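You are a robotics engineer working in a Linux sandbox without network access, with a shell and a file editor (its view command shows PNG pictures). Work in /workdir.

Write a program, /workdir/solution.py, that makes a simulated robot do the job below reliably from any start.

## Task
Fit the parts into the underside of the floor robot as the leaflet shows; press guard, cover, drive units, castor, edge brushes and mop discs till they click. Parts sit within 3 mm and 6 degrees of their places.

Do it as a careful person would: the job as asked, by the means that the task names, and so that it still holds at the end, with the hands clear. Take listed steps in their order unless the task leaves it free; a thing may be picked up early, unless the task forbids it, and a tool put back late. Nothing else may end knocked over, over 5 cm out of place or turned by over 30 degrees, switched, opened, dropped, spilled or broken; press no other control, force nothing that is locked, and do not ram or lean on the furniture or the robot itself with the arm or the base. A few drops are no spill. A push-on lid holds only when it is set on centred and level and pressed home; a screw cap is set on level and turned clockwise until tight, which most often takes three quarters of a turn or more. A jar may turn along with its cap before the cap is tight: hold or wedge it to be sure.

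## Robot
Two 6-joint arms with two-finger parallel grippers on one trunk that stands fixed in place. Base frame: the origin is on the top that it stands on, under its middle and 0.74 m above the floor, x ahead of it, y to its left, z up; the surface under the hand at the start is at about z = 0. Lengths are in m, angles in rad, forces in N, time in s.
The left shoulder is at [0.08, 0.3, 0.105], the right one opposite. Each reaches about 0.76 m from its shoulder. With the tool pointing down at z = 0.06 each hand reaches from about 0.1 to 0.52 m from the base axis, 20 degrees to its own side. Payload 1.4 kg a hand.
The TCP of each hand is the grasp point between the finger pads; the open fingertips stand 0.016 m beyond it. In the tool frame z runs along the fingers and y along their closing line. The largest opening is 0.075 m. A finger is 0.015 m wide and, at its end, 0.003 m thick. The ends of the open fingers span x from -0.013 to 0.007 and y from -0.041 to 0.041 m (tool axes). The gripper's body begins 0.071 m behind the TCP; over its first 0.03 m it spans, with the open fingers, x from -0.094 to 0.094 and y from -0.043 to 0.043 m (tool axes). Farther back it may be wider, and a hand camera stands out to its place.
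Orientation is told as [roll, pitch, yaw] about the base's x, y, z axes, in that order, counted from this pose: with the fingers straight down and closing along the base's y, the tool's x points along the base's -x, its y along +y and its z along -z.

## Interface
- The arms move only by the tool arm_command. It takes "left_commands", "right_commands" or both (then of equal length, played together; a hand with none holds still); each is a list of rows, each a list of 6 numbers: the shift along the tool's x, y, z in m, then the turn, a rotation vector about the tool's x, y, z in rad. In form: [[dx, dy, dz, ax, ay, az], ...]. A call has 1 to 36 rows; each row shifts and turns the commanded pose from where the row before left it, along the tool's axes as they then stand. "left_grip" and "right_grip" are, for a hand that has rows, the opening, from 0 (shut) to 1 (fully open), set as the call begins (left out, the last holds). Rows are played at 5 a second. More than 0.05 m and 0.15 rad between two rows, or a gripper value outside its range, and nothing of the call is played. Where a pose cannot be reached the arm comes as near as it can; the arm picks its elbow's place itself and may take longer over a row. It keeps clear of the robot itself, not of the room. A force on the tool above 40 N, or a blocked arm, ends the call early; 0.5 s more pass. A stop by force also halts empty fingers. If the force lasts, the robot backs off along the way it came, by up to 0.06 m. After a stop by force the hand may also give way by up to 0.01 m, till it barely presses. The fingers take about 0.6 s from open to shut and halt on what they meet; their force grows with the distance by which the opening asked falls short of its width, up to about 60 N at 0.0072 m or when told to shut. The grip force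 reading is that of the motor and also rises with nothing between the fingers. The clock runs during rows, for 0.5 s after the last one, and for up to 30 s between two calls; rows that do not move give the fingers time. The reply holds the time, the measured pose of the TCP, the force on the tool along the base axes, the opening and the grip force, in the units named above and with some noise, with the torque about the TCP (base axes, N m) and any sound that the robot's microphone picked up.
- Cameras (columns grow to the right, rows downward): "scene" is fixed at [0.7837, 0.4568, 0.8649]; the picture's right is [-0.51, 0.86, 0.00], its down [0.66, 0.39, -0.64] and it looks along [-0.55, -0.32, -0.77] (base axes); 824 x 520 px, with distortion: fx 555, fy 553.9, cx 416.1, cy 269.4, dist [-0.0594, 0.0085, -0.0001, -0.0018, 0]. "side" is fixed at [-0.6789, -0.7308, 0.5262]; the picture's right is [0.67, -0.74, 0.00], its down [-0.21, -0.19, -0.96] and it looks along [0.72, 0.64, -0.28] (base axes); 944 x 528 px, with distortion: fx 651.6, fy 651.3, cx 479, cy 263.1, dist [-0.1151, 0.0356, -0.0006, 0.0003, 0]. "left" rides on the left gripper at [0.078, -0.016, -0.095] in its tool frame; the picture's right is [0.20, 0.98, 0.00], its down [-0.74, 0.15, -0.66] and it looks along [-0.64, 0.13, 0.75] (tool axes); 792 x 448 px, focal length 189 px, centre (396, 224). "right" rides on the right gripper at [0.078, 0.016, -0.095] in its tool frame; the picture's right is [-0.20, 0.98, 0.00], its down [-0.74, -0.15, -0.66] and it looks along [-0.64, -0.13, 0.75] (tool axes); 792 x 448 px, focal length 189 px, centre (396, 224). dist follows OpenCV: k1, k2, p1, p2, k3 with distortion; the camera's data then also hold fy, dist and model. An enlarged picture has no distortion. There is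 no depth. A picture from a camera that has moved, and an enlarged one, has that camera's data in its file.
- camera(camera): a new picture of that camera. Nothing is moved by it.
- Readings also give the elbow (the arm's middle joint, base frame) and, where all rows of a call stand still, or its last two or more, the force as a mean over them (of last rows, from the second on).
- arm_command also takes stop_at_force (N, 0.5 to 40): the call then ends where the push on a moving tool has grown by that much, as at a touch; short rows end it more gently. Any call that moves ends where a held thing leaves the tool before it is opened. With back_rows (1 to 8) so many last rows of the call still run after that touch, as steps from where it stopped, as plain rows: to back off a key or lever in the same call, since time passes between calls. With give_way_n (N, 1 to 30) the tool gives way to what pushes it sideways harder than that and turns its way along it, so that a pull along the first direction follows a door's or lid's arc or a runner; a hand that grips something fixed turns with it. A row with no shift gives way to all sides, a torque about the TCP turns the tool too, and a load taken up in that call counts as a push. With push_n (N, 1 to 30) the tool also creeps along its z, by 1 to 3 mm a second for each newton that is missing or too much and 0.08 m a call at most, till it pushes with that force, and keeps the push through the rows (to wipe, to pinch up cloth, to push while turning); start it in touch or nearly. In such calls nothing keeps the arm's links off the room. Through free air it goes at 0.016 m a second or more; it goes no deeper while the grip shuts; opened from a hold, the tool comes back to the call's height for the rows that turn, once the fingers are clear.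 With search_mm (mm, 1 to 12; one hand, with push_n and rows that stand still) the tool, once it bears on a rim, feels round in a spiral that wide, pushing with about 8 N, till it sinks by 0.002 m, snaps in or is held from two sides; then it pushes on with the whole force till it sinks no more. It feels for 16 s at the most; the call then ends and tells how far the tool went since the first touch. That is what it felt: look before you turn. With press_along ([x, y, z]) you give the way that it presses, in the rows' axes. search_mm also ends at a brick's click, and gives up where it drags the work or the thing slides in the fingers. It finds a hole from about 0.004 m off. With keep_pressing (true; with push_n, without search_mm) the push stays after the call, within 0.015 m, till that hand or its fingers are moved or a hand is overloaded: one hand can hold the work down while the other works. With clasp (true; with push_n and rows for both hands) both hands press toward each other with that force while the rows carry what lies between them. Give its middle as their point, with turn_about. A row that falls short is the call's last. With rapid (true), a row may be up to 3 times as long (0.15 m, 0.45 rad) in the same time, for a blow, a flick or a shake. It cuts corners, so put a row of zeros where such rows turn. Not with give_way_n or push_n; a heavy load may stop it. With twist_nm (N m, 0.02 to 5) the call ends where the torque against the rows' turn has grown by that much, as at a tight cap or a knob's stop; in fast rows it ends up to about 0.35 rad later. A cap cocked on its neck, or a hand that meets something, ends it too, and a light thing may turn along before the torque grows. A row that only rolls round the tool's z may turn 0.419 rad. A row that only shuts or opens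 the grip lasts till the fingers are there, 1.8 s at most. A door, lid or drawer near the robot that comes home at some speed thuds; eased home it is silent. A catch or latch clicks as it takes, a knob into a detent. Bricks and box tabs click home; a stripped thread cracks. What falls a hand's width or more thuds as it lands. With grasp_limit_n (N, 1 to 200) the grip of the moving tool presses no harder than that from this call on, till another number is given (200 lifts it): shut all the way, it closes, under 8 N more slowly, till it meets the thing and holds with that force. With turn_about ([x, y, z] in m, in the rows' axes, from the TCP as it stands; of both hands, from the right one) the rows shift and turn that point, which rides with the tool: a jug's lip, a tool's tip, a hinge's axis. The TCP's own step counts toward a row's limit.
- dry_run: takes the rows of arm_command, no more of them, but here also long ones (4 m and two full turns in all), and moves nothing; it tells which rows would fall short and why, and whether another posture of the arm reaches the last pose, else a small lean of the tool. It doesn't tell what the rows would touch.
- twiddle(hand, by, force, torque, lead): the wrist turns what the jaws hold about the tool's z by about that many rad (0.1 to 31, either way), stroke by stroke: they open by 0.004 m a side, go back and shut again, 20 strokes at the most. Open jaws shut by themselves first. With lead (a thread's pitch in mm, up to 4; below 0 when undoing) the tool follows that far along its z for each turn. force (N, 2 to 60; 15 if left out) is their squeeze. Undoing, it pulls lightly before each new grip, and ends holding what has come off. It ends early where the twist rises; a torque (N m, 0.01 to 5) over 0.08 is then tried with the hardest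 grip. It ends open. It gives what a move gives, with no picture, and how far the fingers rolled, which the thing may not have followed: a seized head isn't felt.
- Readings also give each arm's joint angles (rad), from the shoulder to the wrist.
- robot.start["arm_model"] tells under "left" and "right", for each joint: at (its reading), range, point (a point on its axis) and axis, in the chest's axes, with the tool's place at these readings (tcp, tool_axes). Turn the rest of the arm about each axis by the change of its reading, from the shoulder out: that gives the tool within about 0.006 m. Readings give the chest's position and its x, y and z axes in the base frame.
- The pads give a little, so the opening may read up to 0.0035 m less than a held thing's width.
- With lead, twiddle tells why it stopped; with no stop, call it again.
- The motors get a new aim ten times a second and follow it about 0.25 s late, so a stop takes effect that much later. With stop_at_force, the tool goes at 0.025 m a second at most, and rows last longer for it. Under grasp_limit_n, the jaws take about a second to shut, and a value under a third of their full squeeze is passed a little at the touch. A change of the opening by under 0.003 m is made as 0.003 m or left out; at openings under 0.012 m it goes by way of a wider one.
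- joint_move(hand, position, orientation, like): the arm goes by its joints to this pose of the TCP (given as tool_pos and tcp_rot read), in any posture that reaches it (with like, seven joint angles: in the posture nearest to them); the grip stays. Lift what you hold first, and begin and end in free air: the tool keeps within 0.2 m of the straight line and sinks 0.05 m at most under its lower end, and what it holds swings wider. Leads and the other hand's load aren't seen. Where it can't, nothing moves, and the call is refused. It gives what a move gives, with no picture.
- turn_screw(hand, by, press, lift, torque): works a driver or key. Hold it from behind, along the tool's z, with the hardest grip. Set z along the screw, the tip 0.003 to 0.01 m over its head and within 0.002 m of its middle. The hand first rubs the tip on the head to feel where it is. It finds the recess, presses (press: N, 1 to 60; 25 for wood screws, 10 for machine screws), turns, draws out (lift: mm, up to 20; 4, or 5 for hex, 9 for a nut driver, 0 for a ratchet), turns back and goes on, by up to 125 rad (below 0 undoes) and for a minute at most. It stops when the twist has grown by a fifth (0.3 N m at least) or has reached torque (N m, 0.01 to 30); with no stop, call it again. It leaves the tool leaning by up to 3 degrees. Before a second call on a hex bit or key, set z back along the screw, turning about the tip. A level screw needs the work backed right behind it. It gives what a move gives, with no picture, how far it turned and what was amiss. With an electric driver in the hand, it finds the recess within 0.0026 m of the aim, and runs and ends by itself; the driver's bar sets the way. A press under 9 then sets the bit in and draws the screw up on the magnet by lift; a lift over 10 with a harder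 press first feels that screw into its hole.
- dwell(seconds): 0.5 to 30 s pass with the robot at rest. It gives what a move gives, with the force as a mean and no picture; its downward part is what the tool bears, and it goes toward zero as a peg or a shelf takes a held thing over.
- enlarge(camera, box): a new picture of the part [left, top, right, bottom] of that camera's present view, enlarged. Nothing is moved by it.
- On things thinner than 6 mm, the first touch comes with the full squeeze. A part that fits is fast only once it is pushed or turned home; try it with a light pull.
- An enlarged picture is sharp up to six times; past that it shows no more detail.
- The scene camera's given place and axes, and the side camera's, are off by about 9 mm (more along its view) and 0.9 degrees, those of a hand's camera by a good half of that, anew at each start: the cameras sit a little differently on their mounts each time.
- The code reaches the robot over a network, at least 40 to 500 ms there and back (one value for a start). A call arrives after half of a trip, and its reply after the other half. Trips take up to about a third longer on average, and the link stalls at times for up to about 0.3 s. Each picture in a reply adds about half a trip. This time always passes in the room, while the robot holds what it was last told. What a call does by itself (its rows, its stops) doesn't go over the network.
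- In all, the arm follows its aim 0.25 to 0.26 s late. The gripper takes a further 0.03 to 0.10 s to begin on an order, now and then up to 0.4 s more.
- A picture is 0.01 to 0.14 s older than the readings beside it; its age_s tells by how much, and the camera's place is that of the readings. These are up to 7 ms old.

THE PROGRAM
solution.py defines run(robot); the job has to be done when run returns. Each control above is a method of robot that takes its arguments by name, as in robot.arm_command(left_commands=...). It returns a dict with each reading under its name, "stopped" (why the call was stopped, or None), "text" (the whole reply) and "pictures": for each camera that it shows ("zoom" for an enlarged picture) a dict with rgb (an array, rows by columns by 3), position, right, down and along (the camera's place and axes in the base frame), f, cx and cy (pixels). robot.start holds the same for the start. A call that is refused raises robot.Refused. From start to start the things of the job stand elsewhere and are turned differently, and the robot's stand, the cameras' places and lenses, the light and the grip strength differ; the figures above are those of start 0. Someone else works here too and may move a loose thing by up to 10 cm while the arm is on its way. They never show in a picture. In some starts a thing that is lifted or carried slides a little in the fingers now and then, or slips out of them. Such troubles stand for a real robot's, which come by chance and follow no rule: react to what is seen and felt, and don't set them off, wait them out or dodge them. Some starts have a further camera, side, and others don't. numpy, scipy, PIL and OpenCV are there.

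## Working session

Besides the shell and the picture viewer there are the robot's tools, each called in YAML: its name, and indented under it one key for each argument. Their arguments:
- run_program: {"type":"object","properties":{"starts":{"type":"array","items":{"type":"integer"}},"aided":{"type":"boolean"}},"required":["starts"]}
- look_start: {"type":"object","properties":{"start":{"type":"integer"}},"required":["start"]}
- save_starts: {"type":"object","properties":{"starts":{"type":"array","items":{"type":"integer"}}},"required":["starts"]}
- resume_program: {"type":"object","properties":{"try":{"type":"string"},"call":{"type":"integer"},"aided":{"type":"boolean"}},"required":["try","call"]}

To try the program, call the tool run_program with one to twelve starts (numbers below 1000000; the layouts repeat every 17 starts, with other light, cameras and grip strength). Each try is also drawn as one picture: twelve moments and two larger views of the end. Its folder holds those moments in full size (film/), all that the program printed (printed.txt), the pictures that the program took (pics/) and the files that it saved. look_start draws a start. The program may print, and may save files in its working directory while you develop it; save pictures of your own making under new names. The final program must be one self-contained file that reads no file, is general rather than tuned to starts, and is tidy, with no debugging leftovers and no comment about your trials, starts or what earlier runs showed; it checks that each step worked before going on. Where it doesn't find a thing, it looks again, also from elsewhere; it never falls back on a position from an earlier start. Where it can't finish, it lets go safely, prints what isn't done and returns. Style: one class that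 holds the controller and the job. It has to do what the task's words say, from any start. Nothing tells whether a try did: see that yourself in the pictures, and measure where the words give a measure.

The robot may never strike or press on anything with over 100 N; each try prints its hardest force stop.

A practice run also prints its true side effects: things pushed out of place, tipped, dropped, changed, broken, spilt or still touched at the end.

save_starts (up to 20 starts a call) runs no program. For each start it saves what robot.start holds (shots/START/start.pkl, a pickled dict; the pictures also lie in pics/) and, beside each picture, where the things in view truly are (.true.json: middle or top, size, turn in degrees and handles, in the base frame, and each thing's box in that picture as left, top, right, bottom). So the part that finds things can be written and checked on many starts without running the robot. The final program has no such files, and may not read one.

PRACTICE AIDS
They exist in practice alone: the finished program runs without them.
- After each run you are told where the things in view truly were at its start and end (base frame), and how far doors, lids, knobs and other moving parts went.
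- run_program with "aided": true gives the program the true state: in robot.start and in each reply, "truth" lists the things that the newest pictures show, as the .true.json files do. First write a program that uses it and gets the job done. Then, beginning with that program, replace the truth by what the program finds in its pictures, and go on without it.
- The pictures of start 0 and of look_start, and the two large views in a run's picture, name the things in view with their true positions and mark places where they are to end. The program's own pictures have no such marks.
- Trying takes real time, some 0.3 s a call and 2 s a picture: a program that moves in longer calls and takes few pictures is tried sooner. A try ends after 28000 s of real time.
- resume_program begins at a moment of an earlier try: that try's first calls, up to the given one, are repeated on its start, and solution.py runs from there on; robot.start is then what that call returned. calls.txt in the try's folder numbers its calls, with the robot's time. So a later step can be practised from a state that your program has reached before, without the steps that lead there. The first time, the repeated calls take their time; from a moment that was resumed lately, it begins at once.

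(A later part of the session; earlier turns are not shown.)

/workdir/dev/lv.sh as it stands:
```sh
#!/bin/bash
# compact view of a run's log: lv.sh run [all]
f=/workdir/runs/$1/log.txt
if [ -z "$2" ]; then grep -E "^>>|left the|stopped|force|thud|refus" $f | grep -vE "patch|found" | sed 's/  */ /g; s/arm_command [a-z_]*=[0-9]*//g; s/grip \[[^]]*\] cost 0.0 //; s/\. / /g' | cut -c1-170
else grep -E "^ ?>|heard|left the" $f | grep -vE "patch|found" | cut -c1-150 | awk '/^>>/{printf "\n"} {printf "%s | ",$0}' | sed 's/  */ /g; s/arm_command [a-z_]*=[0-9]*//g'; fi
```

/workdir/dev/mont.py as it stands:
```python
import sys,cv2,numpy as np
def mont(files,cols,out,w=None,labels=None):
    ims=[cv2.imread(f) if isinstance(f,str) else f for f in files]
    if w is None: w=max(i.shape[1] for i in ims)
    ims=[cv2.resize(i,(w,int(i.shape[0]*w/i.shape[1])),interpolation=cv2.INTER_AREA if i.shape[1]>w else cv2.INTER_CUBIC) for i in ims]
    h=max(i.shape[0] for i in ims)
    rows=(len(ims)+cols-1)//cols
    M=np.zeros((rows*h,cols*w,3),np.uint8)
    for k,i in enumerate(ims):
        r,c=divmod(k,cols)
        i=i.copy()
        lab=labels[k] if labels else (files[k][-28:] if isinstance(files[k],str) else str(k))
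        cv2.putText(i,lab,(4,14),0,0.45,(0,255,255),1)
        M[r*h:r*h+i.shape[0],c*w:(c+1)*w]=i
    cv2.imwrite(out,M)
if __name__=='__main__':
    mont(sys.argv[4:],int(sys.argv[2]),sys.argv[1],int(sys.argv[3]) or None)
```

```bash
cd /workdir; ls runs/034_start232/*confirm*; python dev/mont.py tmp/m.png 2 800 runs/034_start232/v0162_confirm.jpg runs/034_start232/v0301_confirm.jpg runs/034_start232/v0305_confirm.jpg runs/034_start232/v0455_confirm.jpg; dev/lv.sh 034_start232 all | head -120
```

```text
runs/034_start232/v0118_confirm.jpg
runs/034_start232/v0134_confirm.jpg
runs/034_start232/v0136_confirm.jpg
runs/034_start232/v0145_confirm.jpg
runs/034_start232/v0154_confirm.jpg
runs/034_start232/v0156_confirm.jpg
runs/034_start232/v0159_confirm.jpg
runs/034_start232/v0162_confirm.jpg
runs/034_start232/v0301_confirm.jpg
runs/034_start232/v0303_confirm.jpg
runs/034_start232/v0305_confirm.jpg
runs/034_start232/v0436_confirm.jpg
runs/034_start232/v0440_confirm.jpg
runs/034_start232/v0453_confirm.jpg
runs/034_start232/v0455_confirm.jpg

>> 118 brush roller left grip [ -0. -2. 4. -0. -16. 179.] cost 2.3 total 6.8 from [494. 505. 9.] tilt 7 to [210. 440. 12.] tilt 0 | 
>> 123 TROUBLE the brush roller is not where it was | 
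```

View /workdir/tmp/m.png

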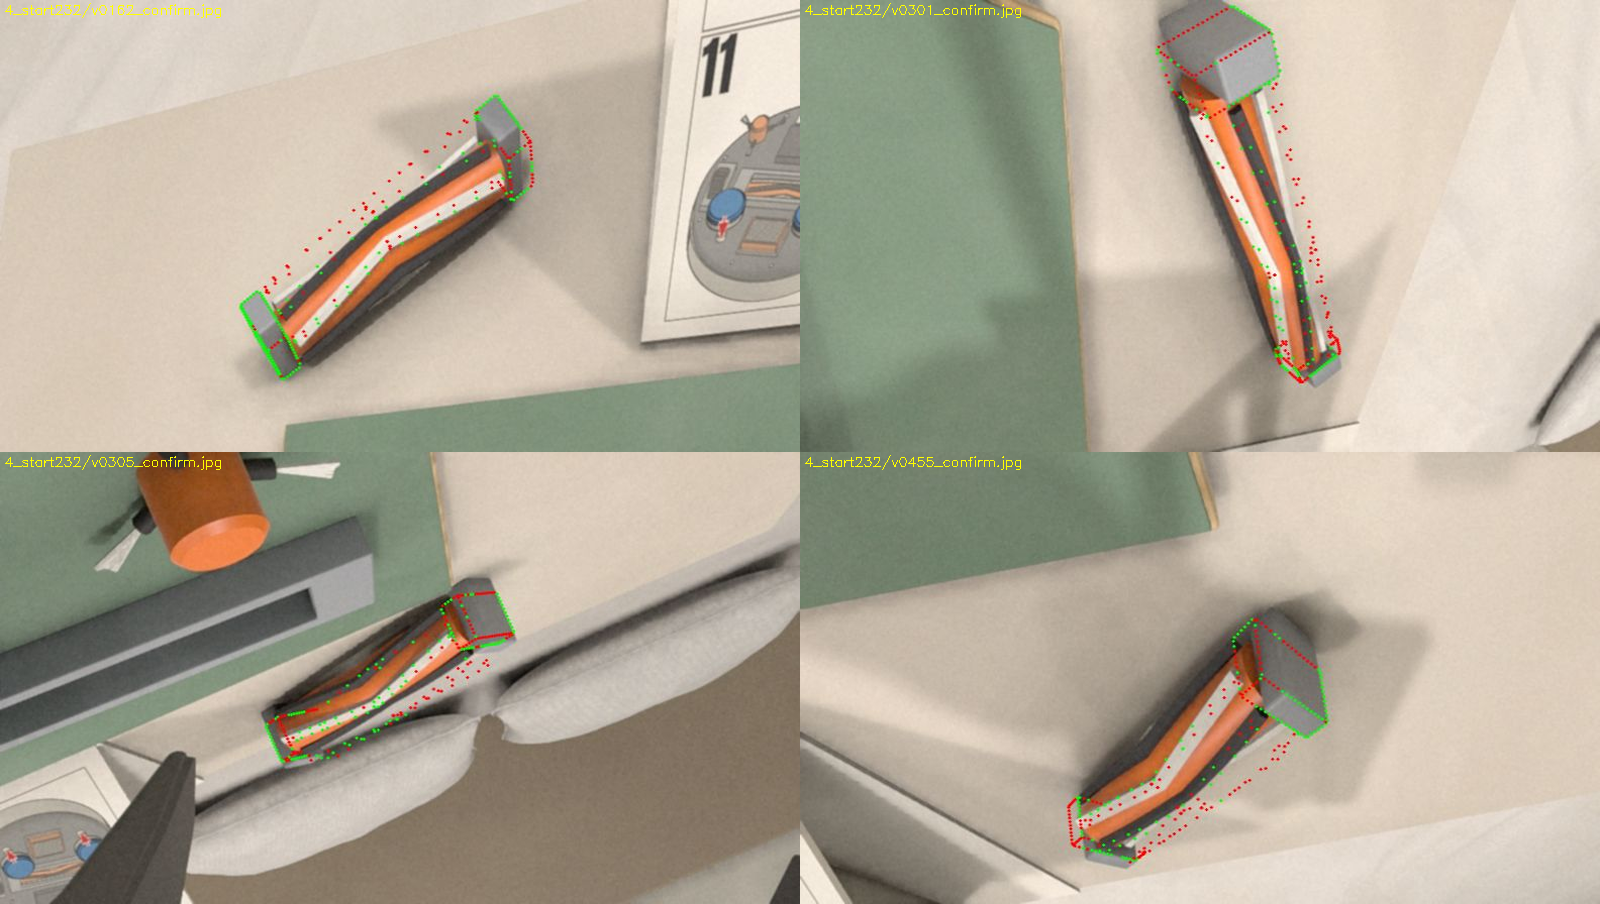

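```bash
cd /workdir; cat dev/src/c_models*; cat dev/src/f_parts*
```

```text
# ---------------------------------------------------------------- the things of the job

ALONG_X, LEANING = spin(np.pi / 2, Y_AXIS), spin(np.radians(66), X_AXIS)
DECK_HEIGHT, BOARD_HEIGHT, BOARD_HALF = 74 * MM, 12 * MM, np.array([0.39, 0.16])
POCKETS = {"battery": [(71.65, 37.7, 0, 68)], "roller": [(148.7, 33.75, 0, -2)],
           "dust box": [(66.9, 52.95, 0, -80)], "drive unit": [(29.65, 71.6, x, -4) for x in (108, -108)]}


def deck_shape():
    """The floor robot's underside; x runs along the roller bay and y toward the castor."""
    pieces = [wire(oblong(length, width, 0, x, y), step=1)
              for pockets in POCKETS.values() for length, width, x, y in pockets]
    pieces.append(wire(circle(14.78, 0, 0, 116), step=1))
    for side in (1, -1):
        pieces += [wire(circle(2.9, 0.1, side * 127 * np.cos(a), 127 * np.sin(a), 10), step=-1)
                   for a in np.radians([64, 22, -25, -75])]
        pieces += [wire(oblong(12.15, 14.1, 0.1, side * 32, 111), step=-1),
                   lathe([(7.6, 0), (7.6, 9.7)], [NONE, WHITE, WHITE], side * 69, -82, 16),
                   lathe([(5.0, 0), (5.0, 9.4)], NONE, side * 84, 83, 10)]
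    return shape(*pieces, lathe([(136.55, -18.8), (136.55, -1.05), (135.85, -0.05)],
                                [WHITE, NONE, NONE, NONE], sides=96, spacing=9),
                 patch([circle(r, sides=24) for r in (45, 90, 115, 130)], SLATE),
                 patch(circle(152, -62, sides=48), GREEN))


def disc_shape():
    return shape(wire(circle(136, sides=72), step=1), patch([circle(r, sides=24) for r in (45, 90, 115, 128)], SLATE))


def board_shape():
    return shape(wire(oblong(774, 314, 12), spacing=8),
                 patch([oblong(x, y, 12) for x in (400, 560, 750) for y in (60, 180, 295)], GREEN))


def leaflet_shape():
    """The leaning sheet; its foot runs along x and it leans toward y."""
    return shape(solid([carry(LEANING, oblong(420, 290, z, y=145)) for z in (-2, 0)], WHITE, spacing=10))


def roller_shape(vanes=True):
    pieces = [block(12, 32.55, 0, 21.9, GREY, x=x, bevel=1.5, spacing=2.0) for x in (67.9, -67.9)]
    core = [(11.8, -62), (11.8, 62)] if vanes else [(13.5, x) for x in (-62, -31, 0, 31, 62)]
    pieces.append(lathe(core, [NONE] + [ORANGE] * (len(core) - 1) + [NONE], sides=16,
                        place=shift(z=16.2) @ ALONG_X, edges=not vanes))
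    for number, half in product(range(-2, 3), (-1, 1)) if vanes else ():
        stations = np.sort(half * np.linspace(0, 59.1, 4))
        angles = np.radians(54.6 + 60 * number - 33.8 * np.abs(stations) / 59.1)
        rings = [carry(shift(z=16.2) @ spin(-a, X_AXIS) @ ALONG_X, oblong(4.3, 3.2, x, x=-13))
                 for x, a in zip(stations, angles)]
        pieces.append(solid(rings, BLACK if number % 2 else WHITE, spacing=10, opaque=False))
    return shape(*pieces)


def frame_shape(outer, inner, height, paint, bevel, inside=NONE):
    """A body whose top is a rim around an opening."""
    body = block(*outer, 0, height, [NONE, paint, NONE], bevel=bevel)
    rim = wire(oblong(*np.add(outer, inner) / 2, height), spacing=10)["points"] / MM
    middle = [oblong(*np.multiply(inner, share), height - 1) for share in (0.25, 0.5, 0.75)]
    return shape(body, wire(oblong(*inner, height)), patch(rim, paint),
                 *([patch(middle, inside)] if inside else []))


def battery_shape():
    label = np.array(list(product(np.linspace(-26, 26, 16), (-8.5, 8.5), [0])))
    return shape(block(70.4, 36.6, 0, 32, NAVY, bevel=1.0), patch(label + [0, 0, 32], PRINT), patch(label, NAVY, -Z_AXIS))


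def drive_shape():
    axle = shift(z=29) @ ALONG_X
    hubs = [piece for side in (1, -1) for piece in (
        wire(carry(axle, circle(15.1, side * 9.1)), side * X_AXIS),
        patch([(side * 9.1, y, 38) for y in (-8, -3, 3, 8)], WHITE, side * X_AXIS),
        patch([(side * 9.1, 19 * np.sin(a), 29 + 19 * np.cos(a)) for a in np.linspace(-1.1, 1.1, 7)],
              BLACK, side * X_AXIS))]
    return shape(block(28.8, 70.7, 0, 33.8, GREY, bevel=1.3), *hubs,
                 lathe([(23.5, -9), (23.5, 9)], [NONE, BLACK, NONE], place=axle, edges=False))


def castor_shape():
    return shape(lathe([(13.05, 0), (14.45, 1.4), (14.45, 33.3), (13.45, 34.3)], BLACK),
                 lathe([(11.6, 34.3), (10.9, 39.45), (8.5, 43.5), (4.7, 45.8), (0.5, 46.5)], WHITE))


def brush_shape():
    return shape(lathe([(12.1, 0), (12.1, 20.1), (10.05, 22.1)], ORANGE, spacing=2.0))


def mop_shape():
    return shape(lathe([(28.1, 0.5), (28.6, 11.9), (28.6, 17.9), (25.6, 20.9)], [WHITE, WHITE, SKY, SKY, SKY]))


def hand_shape(opening):
    """What the hand's own camera sees of the fingers and their rail, a little oversize."""
    def section(side, z, back, thickness):
        return oblong(6.5 - back, thickness + 2.5, z, (6.5 + back) / 2, side * (opening / MM + thickness) / 2)

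    stations = [(-100, -75, 27), (-48, -64, 27), (-12, -30, 8.5), (17.5, -5, 2.5)]
    return shape(block(100, 130, -110, -60, BLACK, x=-44), *(
        solid([section(side, *station) for station in part], BLACK, edges=False)
        for side in (1, -1) for part in (stations[:3], stations[2:])))


# ---------------------------------------------------------------- the parts and how they are held

LYING, UPENDED, CROSSWISE = spin(np.pi / 2, X_AXIS), spin(np.pi, X_AXIS), [spin(-np.pi / 2)]
PINCH = 10 * MM


def grip_of(tool, width, leeway=8 * MM, cost=0.0, seats=False, snug=None):
    """A tool pose in a part's axes. snug: what becomes of it as the jaws square the part.

    leeway: the room on either side of the part between the open fingers. seats: whether it serves to fit the part.
    """
    opening = min(width + 2 * leeway, FULL_OPENING)
    return Record(pose=tool, snug=tool if snug is None else snug, width=width, opening=opening, seats=seats,
                  cost=cost + 0.4 * (opening - width < 6 * MM))


def grips(width, height, leans, frames=(np.eye(4),), seats=True):
    """Grips that pinch a part at a height (in mm) along the y of each frame, leaning about that line."""
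    out = []
    for lean, frame in product(np.radians(leans), frames):
        rise = max(0.0, 6 * np.cos(lean) + 5.5 * abs(np.sin(lean)) - 6) if abs(lean) < 0.6 else 0.0
        tool = shift(z=(height + rise) * MM) @ frame @ pose(TOOL_DOWN) @ spin(lean, Y_AXIS) @ shift(z=-PINCH)
        out.append(grip_of(tool, width * MM, seats=seats))
    return out


def rough_grips(kind, up):
    """Arrays of grips that take a part askew, off centre or another way across."""
    size, count = kind.model.high - kind.model.low, 12 if kind.round else 4
    frames = np.concatenate([spin(np.arange(count) * 2 * np.pi / count), [LYING, inverse(LYING)]])
    widths = np.abs(frames[:, :3, 1]) @ size
    widths[:count] = size[0] if kind.round else widths[:count]
    which, lean, roll, skew, offset, rise = np.array(list(product(
        np.flatnonzero(widths < 72 * MM), range(0, 360, 10), (0, 5, -5, 10, -10, 20, -20, 30, -30),
        (0, 12, -12, 24, -24), (0,) if kind.round else (0, 0.3, -0.3, 0.6, -0.6), (MM, 4 * MM)))).T
    frames, widths = frames[which.astype(int), :3, :3], widths[which.astype(int)].round(4)
    points = np.where(which[:, None] < count, carry(kind.grips[0].pose, PINCH * Z_AXIS), kind.model.centre)
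    points = points + frames[:, :, 0] * size * offset[:, None] / 2 + np.outer(rise, up)
    poses, snug = (pose(frames @ TOOL_DOWN @ Rotation.from_euler("YXZ", angles, degrees=True).as_matrix(), points)
                   @ shift(z=-PINCH) for angles in (np.c_[lean, roll, skew], np.outer(lean, X_AXIS)))
    pads = [points + poses[:, :3, 1] * side * widths[:, None] / 2 for side in (1, -1)]
    keep = np.max([np.min([distance(pad, body) for body in kind.bulks], 0) for pad in pads], 0) < MM
    costs = 2.0 + (roll / 25) ** 2 + (skew / 20) ** 2 + 2 * offset ** 2 + 30 * rise
    return Record(poses=poses[keep], snug=snug[keep], widths=widths[keep], costs=costs[keep])


def part_kind(name, model, bulks, holds, seats, mouth, turns=2, clicks=False, lying=None, rolls=False, span=5,
              sketch=None):
    """seats: (x, y, z) of the part's foot on the deck. mouth: the height over the deck at which it enters.

    turns: how many ways round it fits. lying: the turn that lays it on its side. rolls: all its sides look alike.
    span: the opening of the fingertips that press on its top. sketch: a simpler model to search with.
    """
    ways = np.array(list(product(np.linspace(-1, 1, 5), (-1.0, 0.0, 1.0), (-1.0, 1.0))))
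    rims = np.c_[unit(ways[:, :2]), ways[:, 2]]
    corners = np.concatenate([carry(b.pose, b.half * (rims if b.rounded else ways)) for b in bulks])
    seats = [shift(*np.multiply(seat, MM)) for seat in seats]
    sides = [np.eye(4)] + [spin(np.pi)] * (turns == 1) + [lying] * (lying is not None) + [UPENDED] * rolls
    return Record(name=name, model=model, sketch=sketch or model, bulks=bulks, grips=holds, corners=corners,
                  seats=seats, mouth=mouth * MM - seats[0][2, 3], turns=turns, round=turns > 2, clicks=clicks,
                  lying=lying, rolls=rolls, sides=sides, span=span * MM, height=model.high[2],
                  release=max(0.0, 2 * MM - carry(seats[0] @ holds[0].pose, FINGERTIPS)[:, 2].min()))


def part_kinds():
    """The kinds of parts in the order of the leaflet."""
    slight = (0, 10, -10, 20, -20, 30, -30)
    steep = [sign * lean for lean in (40, 45, 50, 70, 90, 110) for sign in (1, -1)]
    all_round = steep + [sign * lean for lean in (130, 135, 140, 165) for sign in (1, -1)]
    pair = (1, -1)
    return [
        part_kind("brush roller", roller_shape(), [bulk(148, 33, 0, 31)], grips(31, 16.5, slight, spin([0, np.pi])),
                  [(0, -2, -14)], 0, turns=1, sketch=roller_shape(vanes=False)),
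        part_kind("roller guard", frame_shape((165.9, 49), (124.45, 35), 13.05, GREY, 0.0), [bulk(166, 49, 0, 13)],
                  grips(49, 9.5, slight), [(0, -2, 0)], 8, clicks=True, span=39),
        part_kind("battery", battery_shape(), [bulk(71, 37, 0, 32)],
                  grips(37, 21, slight) + grips(70.5, 16, all_round, CROSSWISE, seats=False),
                  [(0, 68, -24)], 0, span=15, lying=LYING, rolls=True),
        part_kind("battery cover", shape(block(79.7, 45.75, 0, 11.95, COAL, bevel=0.5)), [bulk(80, 46, 0, 12)],
                  grips(46, 9, slight), [(0, 68, 0)], 8, clicks=True, span=20),
        part_kind("drive unit", drive_shape(), [bulk(29, 71, 0, 34), bulk(18, 44, 34, 53)],
                  grips(29, 22, slight, CROSSWISE) + grips(71, 21, steep, seats=False)
                  + grips(52.5, 26, (70, 90, 110, -70, -90, -110), [LYING], seats=False),
                  [(108 * side, -4, -24) for side in pair], 0, clicks=True, lying=ALONG_X),
        part_kind("castor", castor_shape(), [drum(14.5, 0, 46)],
                  grips(29, 22, slight, CROSSWISE) + grips(29, 22, steep, CROSSWISE, seats=False),
                  [(0, 116, -24)], 0, turns=24, clicks=True, lying=LYING),
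        part_kind("dust box", frame_shape((65.7, 51.7), (60.95, 46.75), 33.6, CLEAR, 0.2, CLEAR), [bulk(66, 52, 0, 34)],
                  grips(52, 23, slight), [(0, -80, -24)], 0, span=46.5),
        part_kind("filter", frame_shape((58.7, 44.6), (51.8, 37.3), 18.5, ORANGE, 1.1, WHITE), [bulk(59, 45, 0, 19)],
                  grips(45, 15, slight), [(0, -80, 0)], 10, span=38),
        part_kind("edge brush", brush_shape(), [drum(12, 0, 22), drum(36, 0, 6)], grips(24, 16, slight),
                  [(84 * side, 83, 0) for side in pair], 10.5, turns=24, clicks=True),
        part_kind("mop disc", mop_shape(), [drum(28.5, 0, 21)], grips(57, 13, slight),
                  [(69 * side, -82, 0) for side in pair], 10, turns=24, clicks=True)]


DECK_BULKS = [drum(140, -62, 0)] + [drum(r, 0, 12, side * x, y) for side in (1, -1)
                                    for r, x, y in ((8, 69, -82), (5, 84, 83))]
TRUNK_BULKS = [drum(52, 0, 42), drum(42, 0, 105), drum(27, 0, 900)]
STAND_BULKS = TRUNK_BULKS + [body for y in (300, -300) for body in (
    drum(42, 0, 70, 60, y), drum(55, 65, 155, 60, y), bulk(76, 204, 0, 5, 60, y))]


def spins(kind):
    return spin(np.arange(kind.turns) * 2 * np.pi / kind.turns)


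def resting(kind, side, yaws):
    """The part on one of its sides at several yaws, with its middle over the origin and its foot at height 0."""
    return spin(yaws) @ shift(*-carry(side, kind.model.centre)[:2], -carry(side, kind.model.corners)[:, 2].min()) @ side


def look_alikes(kind, place):
    """The pose and those in which a part would look much the same."""
    axis = np.eye(3)[np.abs(place[2, :3]).argmax()] if not kind.round else unit(place[2, :3] * [1, 1, 0])
    turns = [spin(np.pi, axis)] * int(kind.turns == 1 or tilt_of(place) > 0.8)
    turns = [LYING, UPENDED, inverse(LYING)] if kind.rolls else turns
    return [place] + [place @ shift(z=16.5 * MM) @ turn @ shift(z=-16.5 * MM) for turn in turns]


def overlap(one, other):
    """Whether two things, each with a kind and a pose, take up the same space."""
    middle = one.kind.model.centre
    core = middle + np.multiply.outer([0.0, 0.3, 0.6], one.kind.corners[:30] - middle).reshape(-1, 3)
    return distance(carry(one.pose, core), placed(other.kind.bulks, other.pose)[0]).min() < 0


def yaw_of(place):
    return np.arctan2(place[1, 0], place[0, 0])


def level(place, height):
    """The same place and yaw, lying flat at a height."""
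    return shift(place[0, 3], place[1, 3], height) @ spin(yaw_of(place))


def tilt_of(place):
    return np.arccos(np.clip(place[..., 2, 2], -1, 1))


def raised(poses, height):
    return shift(z=height) @ poses


def upward(tool):
    """The direction nearest to straight up in which open fingers slide off what is between them."""
    return unit(Z_AXIS - tool[..., 2, 1:2] * tool[..., :3, 1])


def carrying(costs, ends):
    """The least cost of the carries that link the given places with each place, and with each grip of each arm.

    costs: of each hold, by arm, place, way round and grip. Each hold costs a half on top of that.
    """
    lying = np.where(np.isin(np.arange(costs.shape[1]), ends), 0.0, np.inf)[:, None, None]
    best = costs.min(2, keepdims=True) + 0.5
    for _ in range(6):
        held = (best + lying).min(1, keepdims=True)
        lying = np.minimum(lying, (best + held).min((0, 3))[..., None])
    return lying, held
```

```bash
cd /workdir; cat dev/src/d_vision*; cat dev/aid.py | head -150
```

```text
# ---------------------------------------------------------------- pictures

# Log red/green, log blue/green and log brightness of each paint, less those of the green board.
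PAINT_MEANS = np.array([(0, 0, 0), (0.82, -0.37, 0.05), (-0.5, 0.79, -0.25), (-0.16, 0.45, 0.16),
                        (0.15, 0.18, 0.1), (0.175, 0.19, -0.17), (0.185, 0.14, -0.8), (0.195, 0.11, 0.4),
                        (0, 0, -0.1), (0.105, 0.135, 0.02), (0.12, 0.27, 0.45), (0.18, 0.18, -0.45)], np.float32)
PAINT_SIGMAS = np.array([(99, 99, 99), (0.16, 0.24, 0.5), (0.3, 0.16, 0.55), (0.09, 0.07, 0.33),
                         (0.04, 0.04, 0.45), (0.035, 0.03, 0.28), (0.055, 0.05, 0.39), (0.04, 0.035, 0.42),
                         (0.035, 0.035, 0.35), (0.04, 0.05, 0.22), (0.09, 0.12, 0.4), (0.03, 0.03, 0.38)], np.float32)
PAINT_COVERS = np.where(np.arange(len(PAINT_MEANS)) == PRINT, 0.2, 1.0)
TINT_AXES = np.array([(1, 0, 1 / 3), (-1, -1, 1 / 3), (0, 1, 1 / 3)], np.float32)


def tint(colours):
    return np.log(colours.astype(np.float32) + 8) @ TINT_AXES


def likeness(tints, paints):
    return (1 + np.sum(((tints - PAINT_MEANS[paints]) / PAINT_SIGMAS[paints]) ** 2, -1) / 12) ** -3


def board_tint(pictures):
    """The tint of the green board in one camera's pictures, or None if it does not show."""
    tints = np.concatenate([tint(cv2.blur(p["rgb"], (5, 5))[::4, ::4]).reshape(-1, 3) for p in pictures])
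    green = tints[(tints[:, 0] + tints[:, 1] < -0.24) & (tints[:, :2] < -0.02).all(1)]
    return np.median(green, 0) if len(green) > 200 else None


def camera_pose(picture):
    axes = np.stack([picture["right"], picture["down"], picture["along"]], 1)
    return pose(Rotation.from_matrix(axes).as_matrix(), picture["position"])


def make_view(picture, place, blockers=(), balance=None):
    """A picture taken from place. blockers: (hulls, pose) pairs that stand in front of things."""
    return Record(image=cv2.GaussianBlur(picture["rgb"], (0, 0), 0.7), pose=place, f=picture["f"],
                  middle=np.array([picture["cx"], picture["cy"]]) - 0.5, blockers=list(blockers),
                  balance=balance, cache={})


def altered(view, **changes):
    return Record(**{**vars(view), **changes})


def pixels(view, local):
    """Pixels of points in the camera's axes, and which of them lie in the picture."""
    spots = local[..., :2] / np.maximum(local[..., 2:], 0.01) * view.f + view.middle
    height, width = view.image.shape[:2]
    inside = (spots > 3).all(-1) & (spots[..., 0] < width - 4) & (spots[..., 1] < height - 4)
    return spots, inside & (local[..., 2] > 0.02)


def blocked(view, points):
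    out = np.zeros(len(points), bool)
    for hulls, place in view.blockers:
        out |= hidden(points, view.pose[:3, 3], hulls, place)
    return out


def visible_edges(model, place, view, most=400):
    edges = outline(model, carry(inverse(place), view.pose[:3, 3]))
    world = carry(place, edges.points)
    keep = np.flatnonzero(pixels(view, carry(inverse(view.pose), world))[1])
    keep = keep[~blocked(view, world[keep])]
    keep = keep[np.linspace(0, len(keep) - 1, min(most, len(keep))).astype(int)]
    return Record(**{key: value[keep] for key, value in vars(edges).items()})


def edge_lines(view, relative, edges):
    """Edge points in the camera's axes, their pixels and their normals in the picture."""
    local = carry(relative, edges.points)
    way = edges.tangents @ np.swapaxes(relative[..., :3, :3], -1, -2)
    way = unit(way[..., :2] * local[..., 2:] - local[..., :2] * way[..., 2:])
    return local, pixels(view, local)[0], way[..., ::-1] * [-1, 1]


def edge_candidates(view, spots, normals, edges, reach):
    """Offsets and strengths of the brightness steps along each edge point's normal."""
    steps = np.arange(-reach - 3, reach + 4)
    line = spots[:, None] + steps[:, None] * normals[:, None]
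    aside = (normals[:, ::-1] * [1.5, -1.5])[:, None]
    profile = sum(cv2.remap(view.image, (line + k * aside).astype(np.float32), None, cv2.INTER_LINEAR,
                            borderMode=cv2.BORDER_REPLICATE).astype(np.float32) for k in (-1, 0, 1)) / 3
    change = profile[:, 3:-1] - profile[:, 1:-3]
    size = norm(change)
    before, here, after = size[:, :-2], size[:, 1:-1], size[:, 2:]
    strength = here / (norm(profile[:, 3:-3]) + 25)
    peak = (here >= before) & (here > after) & (strength > 0.04)
    peak &= change[:, 1:-1].sum(2) * edges.step[:, None] >= 0
    offsets = steps[3:-3] + 0.5 * (before - after) / np.minimum(before - 2 * here + after, -1e-6)
    strength = np.where(peak, np.minimum(strength / 0.2, 1.0), 0.0)
    if view.balance is not None:
        for side, colours in enumerate((profile[:, :-6], profile[:, 6:])):
            strength *= 0.2 + 0.8 * likeness(tint(colours) - view.balance, edges.paints[:, side, None])
    return np.where(peak, offsets, 0.0), strength


def match_edges(view, place, edges, blur, pivot):
    """For each edge point: how far its edge is off (pixels), how sure, and the Jacobian."""
    relative = inverse(view.pose) @ place
    local, spots, normals = edge_lines(view, relative, edges)
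    offsets, strength = edge_candidates(view, spots, normals, edges, int(2.5 * blur + 2))
    chance = strength * np.exp(-0.5 * (offsets / blur) ** 2)
    rows, best = np.arange(len(spots)), chance.argmax(1)
    slope = np.c_[normals, -np.sum(normals * local[:, :2], 1) / local[:, 2]] * view.f / local[:, 2:]
    slope = slope @ view.pose[:3, :3].T
    lever = (edges.points - pivot) @ place[:3, :3].T
    return offsets[rows, best], chance[rows, best] / (chance.sum(1) + 0.1), np.c_[slope, cross(lever, slope)]


def refine(model, place, views, prior, blurs=(4, 3, 2, 1.5, 1, 1), anchor=None):
    """Fits the model's edges to the views. prior: information about the step from anchor."""
    anchor = place if anchor is None else anchor
    found = Record(pose=place, support=0.0, count=0, information=prior)
    for stage, blur in enumerate(blurs):
        if stage % 3 == 0:
            seen = [(view, edges) for view in views
                    for edges in [visible_edges(model, found.pose, view)] if len(edges.points) > 5]
        if not seen:
            break
        weights = np.concatenate([edges.weight for _, edges in seen])
        for _ in range(2):
            offset, sure, jacobian = map(np.concatenate, zip(*(
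                match_edges(view, found.pose, edges, blur, model.centre) for view, edges in seen)))
            scaled = jacobian.T * (sure * weights / (2.0 * blur ** 2))
            information = scaled @ jacobian + prior
            step = np.linalg.solve(information, scaled @ offset + prior @ gap(found.pose, anchor, model.centre))
            found = Record(pose=nudge(found.pose, step, model.centre), count=len(sure),
                           support=np.average(sure, weights=weights), information=information)
    return found


def view_tints(view):
    if "tints" not in view.cache:
        view.cache["tints"] = tint(cv2.GaussianBlur(view.image, (0, 0), 1.2)) - view.balance
    return view.cache["tints"]


def edge_distances(view):
    """For eight directions, each pixel's distance to the nearest edge that faces that way."""
    if "distances" not in view.cache:
        smooth = cv2.GaussianBlur(np.log(view.image.astype(np.float32) + 20), (0, 0), 0.9)
        dx, dy = cv2.Sobel(smooth, -1, 1, 0), cv2.Sobel(smooth, -1, 0, 1)
        xx, yy, xy = (np.einsum("ijk,ijk->ij", a, b) for a, b in ((dx, dx), (dy, dy), (dx, dy)))
        angle, size = 0.5 * np.arctan2(2 * xy, xx - yy), 1000 * np.sqrt(np.hypot(xx - yy, 2 * xy))
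        thin = cv2.Canny(*((size * f(angle)).astype(np.int16) for f in (np.cos, np.sin)), 170, 300, L2gradient=True)
        sector = np.where(thin > 0, np.floor(angle * 8 / np.pi).astype(np.int8) % 8, -1)
        away = [cv2.distanceTransform(((sector != k) & (sector != (k - 1) % 8)).astype(np.uint8), cv2.DIST_L2, 3)
                for k in range(8)]
        view.cache["distances"] = (3 * np.minimum(away, 85)).astype(np.uint8)
    return view.cache["distances"]


def visible_skin(model, place, view, most=80):
    eye = carry(inverse(place), view.pose[:3, 3])
    keep = np.flatnonzero(np.sum(unit(eye - model.skin) * model.skin_normals, 1) > 0.2)
    keep = keep[np.linspace(0, len(keep) - 1, min(most, len(keep))).astype(int)]
    keep = keep[~hidden(model.skin[keep], eye, model.hulls) & ~blocked(view, carry(place, model.skin[keep]))]
    return model.skin[keep], model.skin_paints[keep]


def rate_colours(model, middle, poses, views, most=80, fussy=False):
    """How well the colours in the views bear out poses that lie around middle. fussy: each paint has to show."""
    total, count = np.zeros((2, len(poses), len(PAINT_MEANS)))
    for view in views:
        points, paints = visible_skin(model, middle, view, most)
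        spots, inside = pixels(view, carry((inverse(view.pose) @ poses).astype(np.float32), points))
        x, y = np.moveaxis(np.rint(spots * inside[..., None]).astype(int), -1, 0)
        which = np.eye(len(PAINT_MEANS))[paints]
        total += (likeness(view_tints(view)[y, x], paints) * inside) @ which
        count += inside @ which
    total = np.minimum(total / PAINT_COVERS, count)
    worst = np.sqrt(((total + 1) / (count + 1)).min(1)) if fussy else 1.0
    return worst * total.sum(1) / (0.7 * count.sum(1) + 0.3 * count.sum(1).max() + 4)


def rate_edges(model, middle, poses, views, blur):
    """How well the edges in the views bear them out, to within blur (m)."""
    total, count = np.zeros((2, len(poses)))
    for view in views:
        edges = visible_edges(model, middle, view, 120)
        local, spots, normals = edge_lines(view, (inverse(view.pose) @ poses).astype(np.float32), edges)
        inside = pixels(view, local)[1]
        x, y = np.moveaxis(np.rint(spots * inside[..., None]).astype(int), -1, 0)
        sector = np.rint(np.arctan2(normals[..., 1], normals[..., 0]) * 8 / np.pi).astype(int) % 8
        off = edge_distances(view)[sector, y, x] / 3 / (1 + blur * view.f / np.maximum(local[..., 2], 0.02))
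        total += (np.exp(-0.5 * off ** 2) * inside) @ edges.weight
        count += inside @ edges.weight
    return total / (0.7 * count + 0.3 * count.max() + 4)


def rate(model, middle, poses, views, blur):
    return rate_colours(model, middle, poses, views), rate_edges(model, middle, poses, views, blur)


def prospects(model, stances, spots, views, blur, count):
    """The best few poses, apart from each other, out of all stances at all spots, with their ratings."""
    if not len(spots):
        return []
    views = [altered(view, blockers=[]) for view in views]
    middle, places = shift(*spots.mean(0)), pose(position=spots)
    colours = np.max([rate_colours(model, middle @ stance, places @ stance, views, 30, fussy=True)
                      for stance in stances[::len(stances) // 10 + 1]], 0)
    places = places[np.argsort(-colours)[:200]] if colours.max() > 0.1 else places[:0]
    found = []
    if len(places):
        scores = np.array([np.prod(rate(model, middle @ stance, places @ stance, views, blur), 0) for stance in stances])
        for _ in range(count):
            stance, place = np.unravel_index(scores.argmax(), scores.shape)
            found.append((places[place] @ stances[stance], scores[stance, place]))
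            alike = norm(gap(stances[stance], stances)[:, 3:]) < 0.5
            scores[np.ix_(alike, norm(places[:, :3, 3] - places[place, :3, 3]) < 0.025)] = 0.0
    return found


def anneal(model, start, covariance, views, rounds=6, count=160):
    """The best pose that a shrinking random search around start comes upon, and its rating."""
    random = np.random.default_rng(0)
    scale = np.r_[1, 1, 1, [0.6 * model.radius] * 3]
    precision = np.linalg.inv(covariance)
    mean, spread_now = np.zeros(6), covariance
    for _ in range(rounds):
        steps = mean + np.vstack([np.zeros(6), random.multivariate_normal(np.zeros(6), spread_now, count)])
        blur = max(0.3 * norm(np.sqrt(np.diag(spread_now)) * scale), 0.7 * MM)
        poses = nudge(start, steps, model.centre)
        score = np.mean(rate(model, poses[0], poses, views, blur), 0)
        order = np.argsort(0.003 * np.sum(steps @ precision * steps, 1) - score)[:count // 12]
        mean = np.average(steps[order], 0, np.arange(len(order), 0, -1) ** 2)
        spread_now = 0.7 * np.cov(steps[order].T) + 0.15 * spread_now
    return Record(pose=poses[order[0]], score=score[order[0]])


def locate(model, start, covariance, views, coarse=True, blur=6):
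    """Search, then edge fit. quality joins the colour and edge ratings; merit leans more on the edges."""
    guess = anneal(model, start, covariance, views).pose if coarse else start
    found = refine(model, guess, views, np.linalg.inv(covariance), np.minimum((6, 4, 3, 2, 1.5, 1, 1), blur), start)
    found.colour, found.edge = (float(r[0]) for r in rate(model, found.pose, found.pose[None], views, 0.4 * MM))
    found.quality = np.sqrt(found.colour) * found.edge
    found.merit = found.quality * found.edge
    return found


def verify(model, place, view):
    """The fit to a view of a pose that is nearly right, if at all."""
    return locate(model, place, np.diag([2 * MM] * 3 + [0.025] * 3) ** 2, [view], coarse=False)
from lib import *
NAMES=dict(zip(["brush roller","roller guard","battery pack","battery cover","drive unit","ball castor","dust box","filter cassette","edge brush","mop disc"],range(10)))
def things_of(d):
    return d if isinstance(d,list) else d.get('things',d)
def true_pose(kind,t):
    R=spin(np.radians(t['yaw']))
    if t['tilt']>60: R=R@kind.lying
    return shift(*t['centre'])@R@shift(*-kind.model.centre)
def true_deck(ts):
    t=[t for t in ts if t['name']=='floor robot'][0]; return shift(*t['centre'][:2],DECK_HEIGHT)@spin(np.radians(t['yaw']))
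def all_truth(n):
    out={}
    for f in sorted(glob.glob(f'/workdir/shots/{n%17}/pics/*.true.json')):
        for t in things_of(json.load(open(f))): out[t['name'],tuple(t['centre'])]=t
    return list(out.values())
def adopt(J,ts):
    W=J.deck@inverse(true_deck(ts)); J.parts=[]
    if J.board is None: J.board=shift(J.deck[0,3]-0.008,J.deck[1,3])@spin(-np.pi/2); J.leaflet=J.board@shift(y=0.172)
    for t in ts:
        if t['name'] in NAMES:
            k=J.kinds[NAMES[t['name']]]; J.parts.append(Record(kind=k,pose=W@true_pose(k,t),seat=None,tilt=t['tilt'],clicked=False,presses=0,last=None))
        if t['name']=='floor robot board':
            J.board=W@shift(*t['centre'][:2])@spin(np.radians(t['yaw']))
            if J.board[0,1]<0: J.board=J.board@spin(np.pi)
            J.leaflet=J.board@shift(y=0.172)
    for p in J.parts:
        if 1<p.tilt<60:
            c=carry(inverse(J.board),p.pose[:3,3])[:2]; k=np.argmax(np.abs(c)-[.39,.16]); out=J.board[:3,k]*np.sign(c[k])
            p.pose=nudge(p.pose,np.r_[0,0,0,cross(Z_AXIS,out)*np.radians(p.tilt)],p.kind.model.centre)
class Fake:
    def __init__(s,n): s.start=pickle.load(open(f'/workdir/shots/{n}/start.pkl','rb'))
class Tap:
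    """logs calls, counts them"""
    def __init__(s,robot,count=0): s.r=robot; s.n=count; s.start=robot.start; s.Refused=robot.Refused; s.f=open('log.txt','a'); s.last=None
    def note(s,*a): print(*a,file=s.f,flush=True)
    def __getattr__(s,name):
        def call(**k):
            s.n+=1; r=getattr(s.r,name)(**k); s.last=r
            o={a:(len(b) if a.endswith('commands') else np.round(b,3) if a!='camera' and a!='hand' else b) for a,b in k.items() if a not in('like','position','orientation')}
            h=k.get('hand') or ('left' if 'left_commands' in k else 'right' if 'right_commands' in k else None)
            extra=[l for l in r['text'].split('\n') if not l.startswith(('t:','left_','right_','chest','left joints','right joints','stopped'))]
            s.note(s.n,name,' '.join(f'{a}={b}' for a,b in o.items()),*(('z',round(r[h+'_tool_pos'][2]*1e3,1),'F',r[h+'_wrist_force'],'op',r[h+'_opening'],r[h+'_grasp_force']) if h else ()),r['stopped'] or '',' | '.join(extra)[:400] if h else '')
            return r
        return call
def save(J,name):
    r=J.robot; J.robot=None; pickle.dump((r.n,J.__dict__),open(name+'.pkl','wb')); J.robot=r; r.note('checkpoint',name,r.n)
def load(robot,f):
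    n,d=pickle.load(open(f,'rb')); J=Assembler.__new__(Assembler); J.__dict__=d; J.robot=Tap(robot,n) if robot else None
    if robot:
        d0=os.path.dirname(f)
        if os.path.exists(d0+'/pics/000_left.json'): J.robot.start={'pictures':{a:loadpic(d0+f'/pics/000_{a}.png') for a in ('left','right')}}
    J.__dict__.setdefault('stand',np.eye(4)); J.__dict__.setdefault('mishaps',[]); J.__dict__.setdefault('daring',0.0); J.__dict__.setdefault('venture',None); [(a.__dict__.setdefault('stopped',None),a.__dict__.setdefault('balks',0)) for a in J.arms]; J.kinds=part_kinds(); J.deck_model=deck_shape()
    for p in J.parts: p.kind=[k for k in J.kinds if k.name==p.kind.name][0]
    return J
def fmt(T): return np.r_[T[:3,3]*1e3,np.degrees(rotvec(T[:3,:3]))].round(1)
def fgap(g): return np.r_[g[:3]*1e3,np.degrees(g[3:])].round(1)
def _trace(self,tag,*a):
    if self.robot is None or not hasattr(self.robot,'note'): return
    if len(a)>=4 and hasattr(a[0],'image'):
        view,model,found,start=a[:4]
        if start is None: return self.robot.note('   ',tag,'nothing')
        self.robot.note('   ',tag,f'q {found.quality:.2f} c {found.colour:.2f} e {found.edge:.2f} s {found.support:.2f} n {found.count}',fgap(gap(start,found.pose,model.centre)),*a[4:])
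        cv2.imwrite(f'v{self.robot.n:04d}_{tag}{"b"*len(glob.glob(f"v{self.robot.n:04d}_{tag}*"))}.jpg',draw(view,model,found.pose),[1,80])
    elif tag=='checkpoint': save(self,f'c{self.robot.n}')
    elif tag=='move':
        m=a[0]; self.robot.note('>>',self.robot.n,m.part.kind.name,m.arm.name,f'grip {fgap(gap(m.part.kind.grips[0].pose,m.grip.pose)).round()} cost {m.grip.cost:.1f} total {m.total:.1f} from',(m.start[:3,3]*1e3).round(),f'tilt {np.degrees(tilt_of(m.start)):.0f} to','seat' if m.seat is not None else f'{(m.stand[:3,3]*1e3).round()} tilt {np.degrees(tilt_of(m.stand)):.0f}')
    elif isinstance(a[0],np.ndarray) and len(a)==1: self.robot.note(' >',self.robot.n,tag,fgap(a[0]))
    else: self.robot.note('>>',self.robot.n,tag,*a)
Assembler.trace=_trace
def view_of(J,arm,f,opening=None):
    p=loadpic(f); q=joint_angles(arm.side,camera_pose(p)@inverse(arm.given_mount))[0]
    v=make_view(p,true_camera(arm,q),[(hand_shape(arm.opening if opening is None else opening).hulls,true_tool(arm,q))],arm.balance); v.q=q; return v
def pic_of(run,call):
    fs=sorted(glob.glob(run+'/pics/*_zoom.png'),key=lambda f:int(os.path.basename(f).split('_')[0]))
    calls=[int(l.split()[0]) for l in open(run+'/log.txt') if l.split()[1:2]==['enlarge']]
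    return fs[calls.index(call)-len(calls)]
```

```bash
cd /workdir; grep -n "confirm\|patch" runs/034_start232/log.txt | cut -c1-170 | head -70; ls runs/034_start232/*.pkl; tail -5 runs/034_start232/printed.txt
```

```text
75:>> 68 patch 0 [0.32 0.52 0.  ] 2 [('roller gu', 0.76), ('edge brus', 0.7), ('battery', 0.32), ('castor', 0.3)]
84:>> 76 patch 1 [ 0.33 -0.2   0.  ] 2 [('roller gu', 0.76), ('drive uni', 0.71), ('edge brus', 0.7), ('mop disc', 0.7), ('castor', 0.69), ('filter', 0.67), ('battery', 0
89:>> 80 patch 2 [0.33 0.04 0.  ] 2 [('roller gu', 0.76), ('drive uni', 0.71), ('edge brus', 0.7), ('mop disc', 0.7), ('castor', 0.69), ('dust box', 0.68), ('filter', 0.6
98:>> 88 patch 3 [0.33 0.28 0.  ] 2 [('roller gu', 0.76), ('battery', 0.72), ('drive uni', 0.71), ('edge brus', 0.7), ('mop disc', 0.7), ('castor', 0.69), ('dust box', 0.
104:>> 93 patch 4 [0.1  0.51 0.  ] 2 [('roller gu', 0.76), ('battery', 0.72), ('drive uni', 0.71), ('edge brus', 0.7), ('mop disc', 0.7), ('castor', 0.69), ('dust box', 0
111:>> 99 patch 5 [ 0.11 -0.21  0.  ] 2 [('roller gu', 0.76), ('battery', 0.72), ('drive uni', 0.71), ('edge brus', 0.7), ('mop disc', 0.7), ('castor', 0.69), ('dust box'
118:>> 105 patch 6 [0.11 0.03 0.  ] 2 [('roller gu', 0.76), ('battery c', 0.75), ('battery', 0.72), ('drive uni', 0.71), ('edge brus', 0.7), ('mop disc', 0.7), ('castor',
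125:>> 111 patch 7 [0.11 0.27 0.  ] 2 [('roller gu', 0.76), ('battery c', 0.75), ('battery', 0.72), ('drive uni', 0.71), ('edge brus', 0.7), ('mop disc', 0.7), ('castor',
131:>> 116 patch 8 [0.54 0.52 0.  ] 2 [('roller gu', 0.76), ('battery c', 0.75), ('battery', 0.72), ('drive uni', 0.71), ('edge brus', 0.7), ('mop disc', 0.7), ('castor',
134:    confirm q 0.60 c 0.57 e 0.80 s 0.66 n 286 [ 0.3  0.7 -0.7 -3.7  3.9  0.6]
171:>> 132 patch 0 [0.49 0.51 0.  ] 2 [('brush rol', 0.34)]
174:    confirm q 0.30 c 0.48 e 0.43 s 0.33 n 294 [ 0.5 -5.1  0.2 -2.5 -1.3 -1.4]
177:    confirm q 0.28 c 0.46 e 0.41 s 0.34 n 282 [ 3.1 -6.7  2.8 -0.5  0.1 -0.5]
185:>> 143 patch 1 [0.49 0.51 0.  ] 2 [('brush rol', 0.31)]
188:    confirm q 0.23 c 0.33 e 0.41 s 0.34 n 289 [-0.4 -1.8 -2.5 -0.8  3.6 -2. ]
195:>> 151 patch 2 [0.54 0.52 0.  ] 2 [('brush rol', 0.38)]
199:    confirm q 0.31 c 0.51 e 0.44 s 0.37 n 266 [-1.2  1.8  5.6 -0.7  2.1  0.5]
202:    confirm q 0.27 c 0.30 e 0.50 s 0.36 n 296 [-2.8  1.3 -0.7 -4.9  1.1  0.4]
206:    confirm q 0.28 c 0.51 e 0.39 s 0.29 n 256 [-0.3  3.9  0.3  0.   1.7  3. ]
210:    confirm q 0.38 c 0.48 e 0.55 s 0.44 n 274 [-6.4  1.8  0.3  2.3 -2.4  0. ]
219:>> 170 patch 3 [0.32 0.52 0.  ] 2 []
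226:>> 176 patch 4 [0.55 0.28 0.  ] 2 []
232:>> 181 patch 5 [0.33 0.28 0.  ] 2 []
238:>> 186 patch 6 [0.32 0.76 0.  ] 2 []
246:>> 193 patch 7 [0.1  0.51 0.  ] 2 []
251:>> 197 patch 8 [0.11 0.27 0.  ] 2 []
258:>> 203 patch 9 [0.1  0.75 0.  ] 2 []
266:>> 210 patch 10 [0.55 0.04 0.  ] 2 []
272:>> 215 patch 11 [0.33 0.04 0.  ] 2 []
277:>> 219 patch 12 [0.11 0.03 0.  ] 2 []
284:>> 225 patch 13 [-0.12  0.51  0.  ] 2 []
290:>> 230 patch 14 [-0.11  0.27  0.  ] 2 []
297:>> 236 patch 15 [-0.12  0.75  0.  ] 2 []
305:>> 243 patch 16 [ 0.55 -0.2   0.  ] 2 []
312:>> 249 patch 17 [ 0.33 -0.2   0.  ] 2 []
321:>> 257 patch 18 [-0.11  0.03  0.  ] 2 []
329:>> 264 patch 19 [ 0.11 -0.21  0.  ] 2 []
334:>> 268 patch 20 [-0.11 -0.21  0.  ] 2 []
341:>> 274 patch 21 [ 0.55 -0.44  0.  ] 2 []
347:>> 279 patch 22 [ 0.33 -0.44  0.  ] 2 []
353:>> 284 patch 23 [ 0.11 -0.45  0.  ] 2 []
358:>> 288 patch 24 [-0.11 -0.45  0.  ] 2 []
365:>> 294 patch 25 [0.49 0.51 0.  ] 2 []
370:>> 298 patch 26 [0.54 0.52 0.  ] 2 [('brush rol', 0.34)]
374:    confirm q 0.26 c 0.49 e 0.37 s 0.31 n 287 [-2.1 -3.7 -0.6  1.1  2.6  2. ]
377:    confirm q 0.26 c 0.44 e 0.39 s 0.33 n 295 [-9.3 -2.6 -0.5 -2.1 -0.5 -0.1]
380:    confirm q 0.34 c 0.44 e 0.51 s 0.38 n 262 [ 2.9 -0.5 -1.8 -0.1  0.2  4.9]
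388:>> 312 patch 27 [0.32 0.52 0.  ] 2 []
395:>> 318 patch 28 [0.55 0.28 0.  ] 2 []
400:>> 322 patch 29 [0.33 0.28 0.  ] 2 []
407:>> 328 patch 30 [0.32 0.76 0.  ] 2 []
413:>> 333 patch 31 [0.1  0.51 0.  ] 2 []
418:>> 337 patch 32 [0.11 0.27 0.  ] 2 []
424:>> 342 patch 33 [0.1  0.75 0.  ] 2 []
431:>> 348 patch 34 [0.55 0.04 0.  ] 2 []
437:>> 353 patch 35 [0.33 0.04 0.  ] 2 []
442:>> 357 patch 36 [0.11 0.03 0.  ] 2 []
450:>> 364 patch 37 [-0.12  0.51  0.  ] 2 []
458:>> 371 patch 38 [-0.11  0.27  0.  ] 2 []
464:>> 376 patch 39 [-0.12  0.75  0.  ] 2 []
471:>> 382 patch 40 [ 0.55 -0.2   0.  ] 2 []
477:>> 387 patch 41 [ 0.33 -0.2   0.  ] 2 []
486:>> 395 patch 42 [-0.11  0.03  0.  ] 2 []
495:>> 403 patch 43 [ 0.11 -0.21  0.  ] 2 []
500:>> 407 patch 44 [-0.11 -0.21  0.  ] 2 []
508:>> 414 patch 45 [ 0.55 -0.44  0.  ] 2 []
513:>> 418 patch 46 [ 0.33 -0.44  0.  ] 2 []
519:>> 423 patch 47 [ 0.11 -0.45  0.  ] 2 []
525:>> 428 patch 48 [-0.11 -0.45  0.  ] 2 []
532:>> 434 patch 0 [0.49 0.51 0.  ] 2 [('brush rol', 0.32)]
runs/034_start232/c118.pkl
runs/034_start232/c123.pkl
runs/034_start232/c128.pkl
runs/034_start232/c63.pkl
Trying again: the brush roller is not where it was.
Stopping: a brush roller was not found.
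Not fitted: brush roller, roller guard, battery, battery cover, drive unit, drive unit, castor, dust box, filter, edge brush, edge brush, mop disc, mop disc.
real 1629
```

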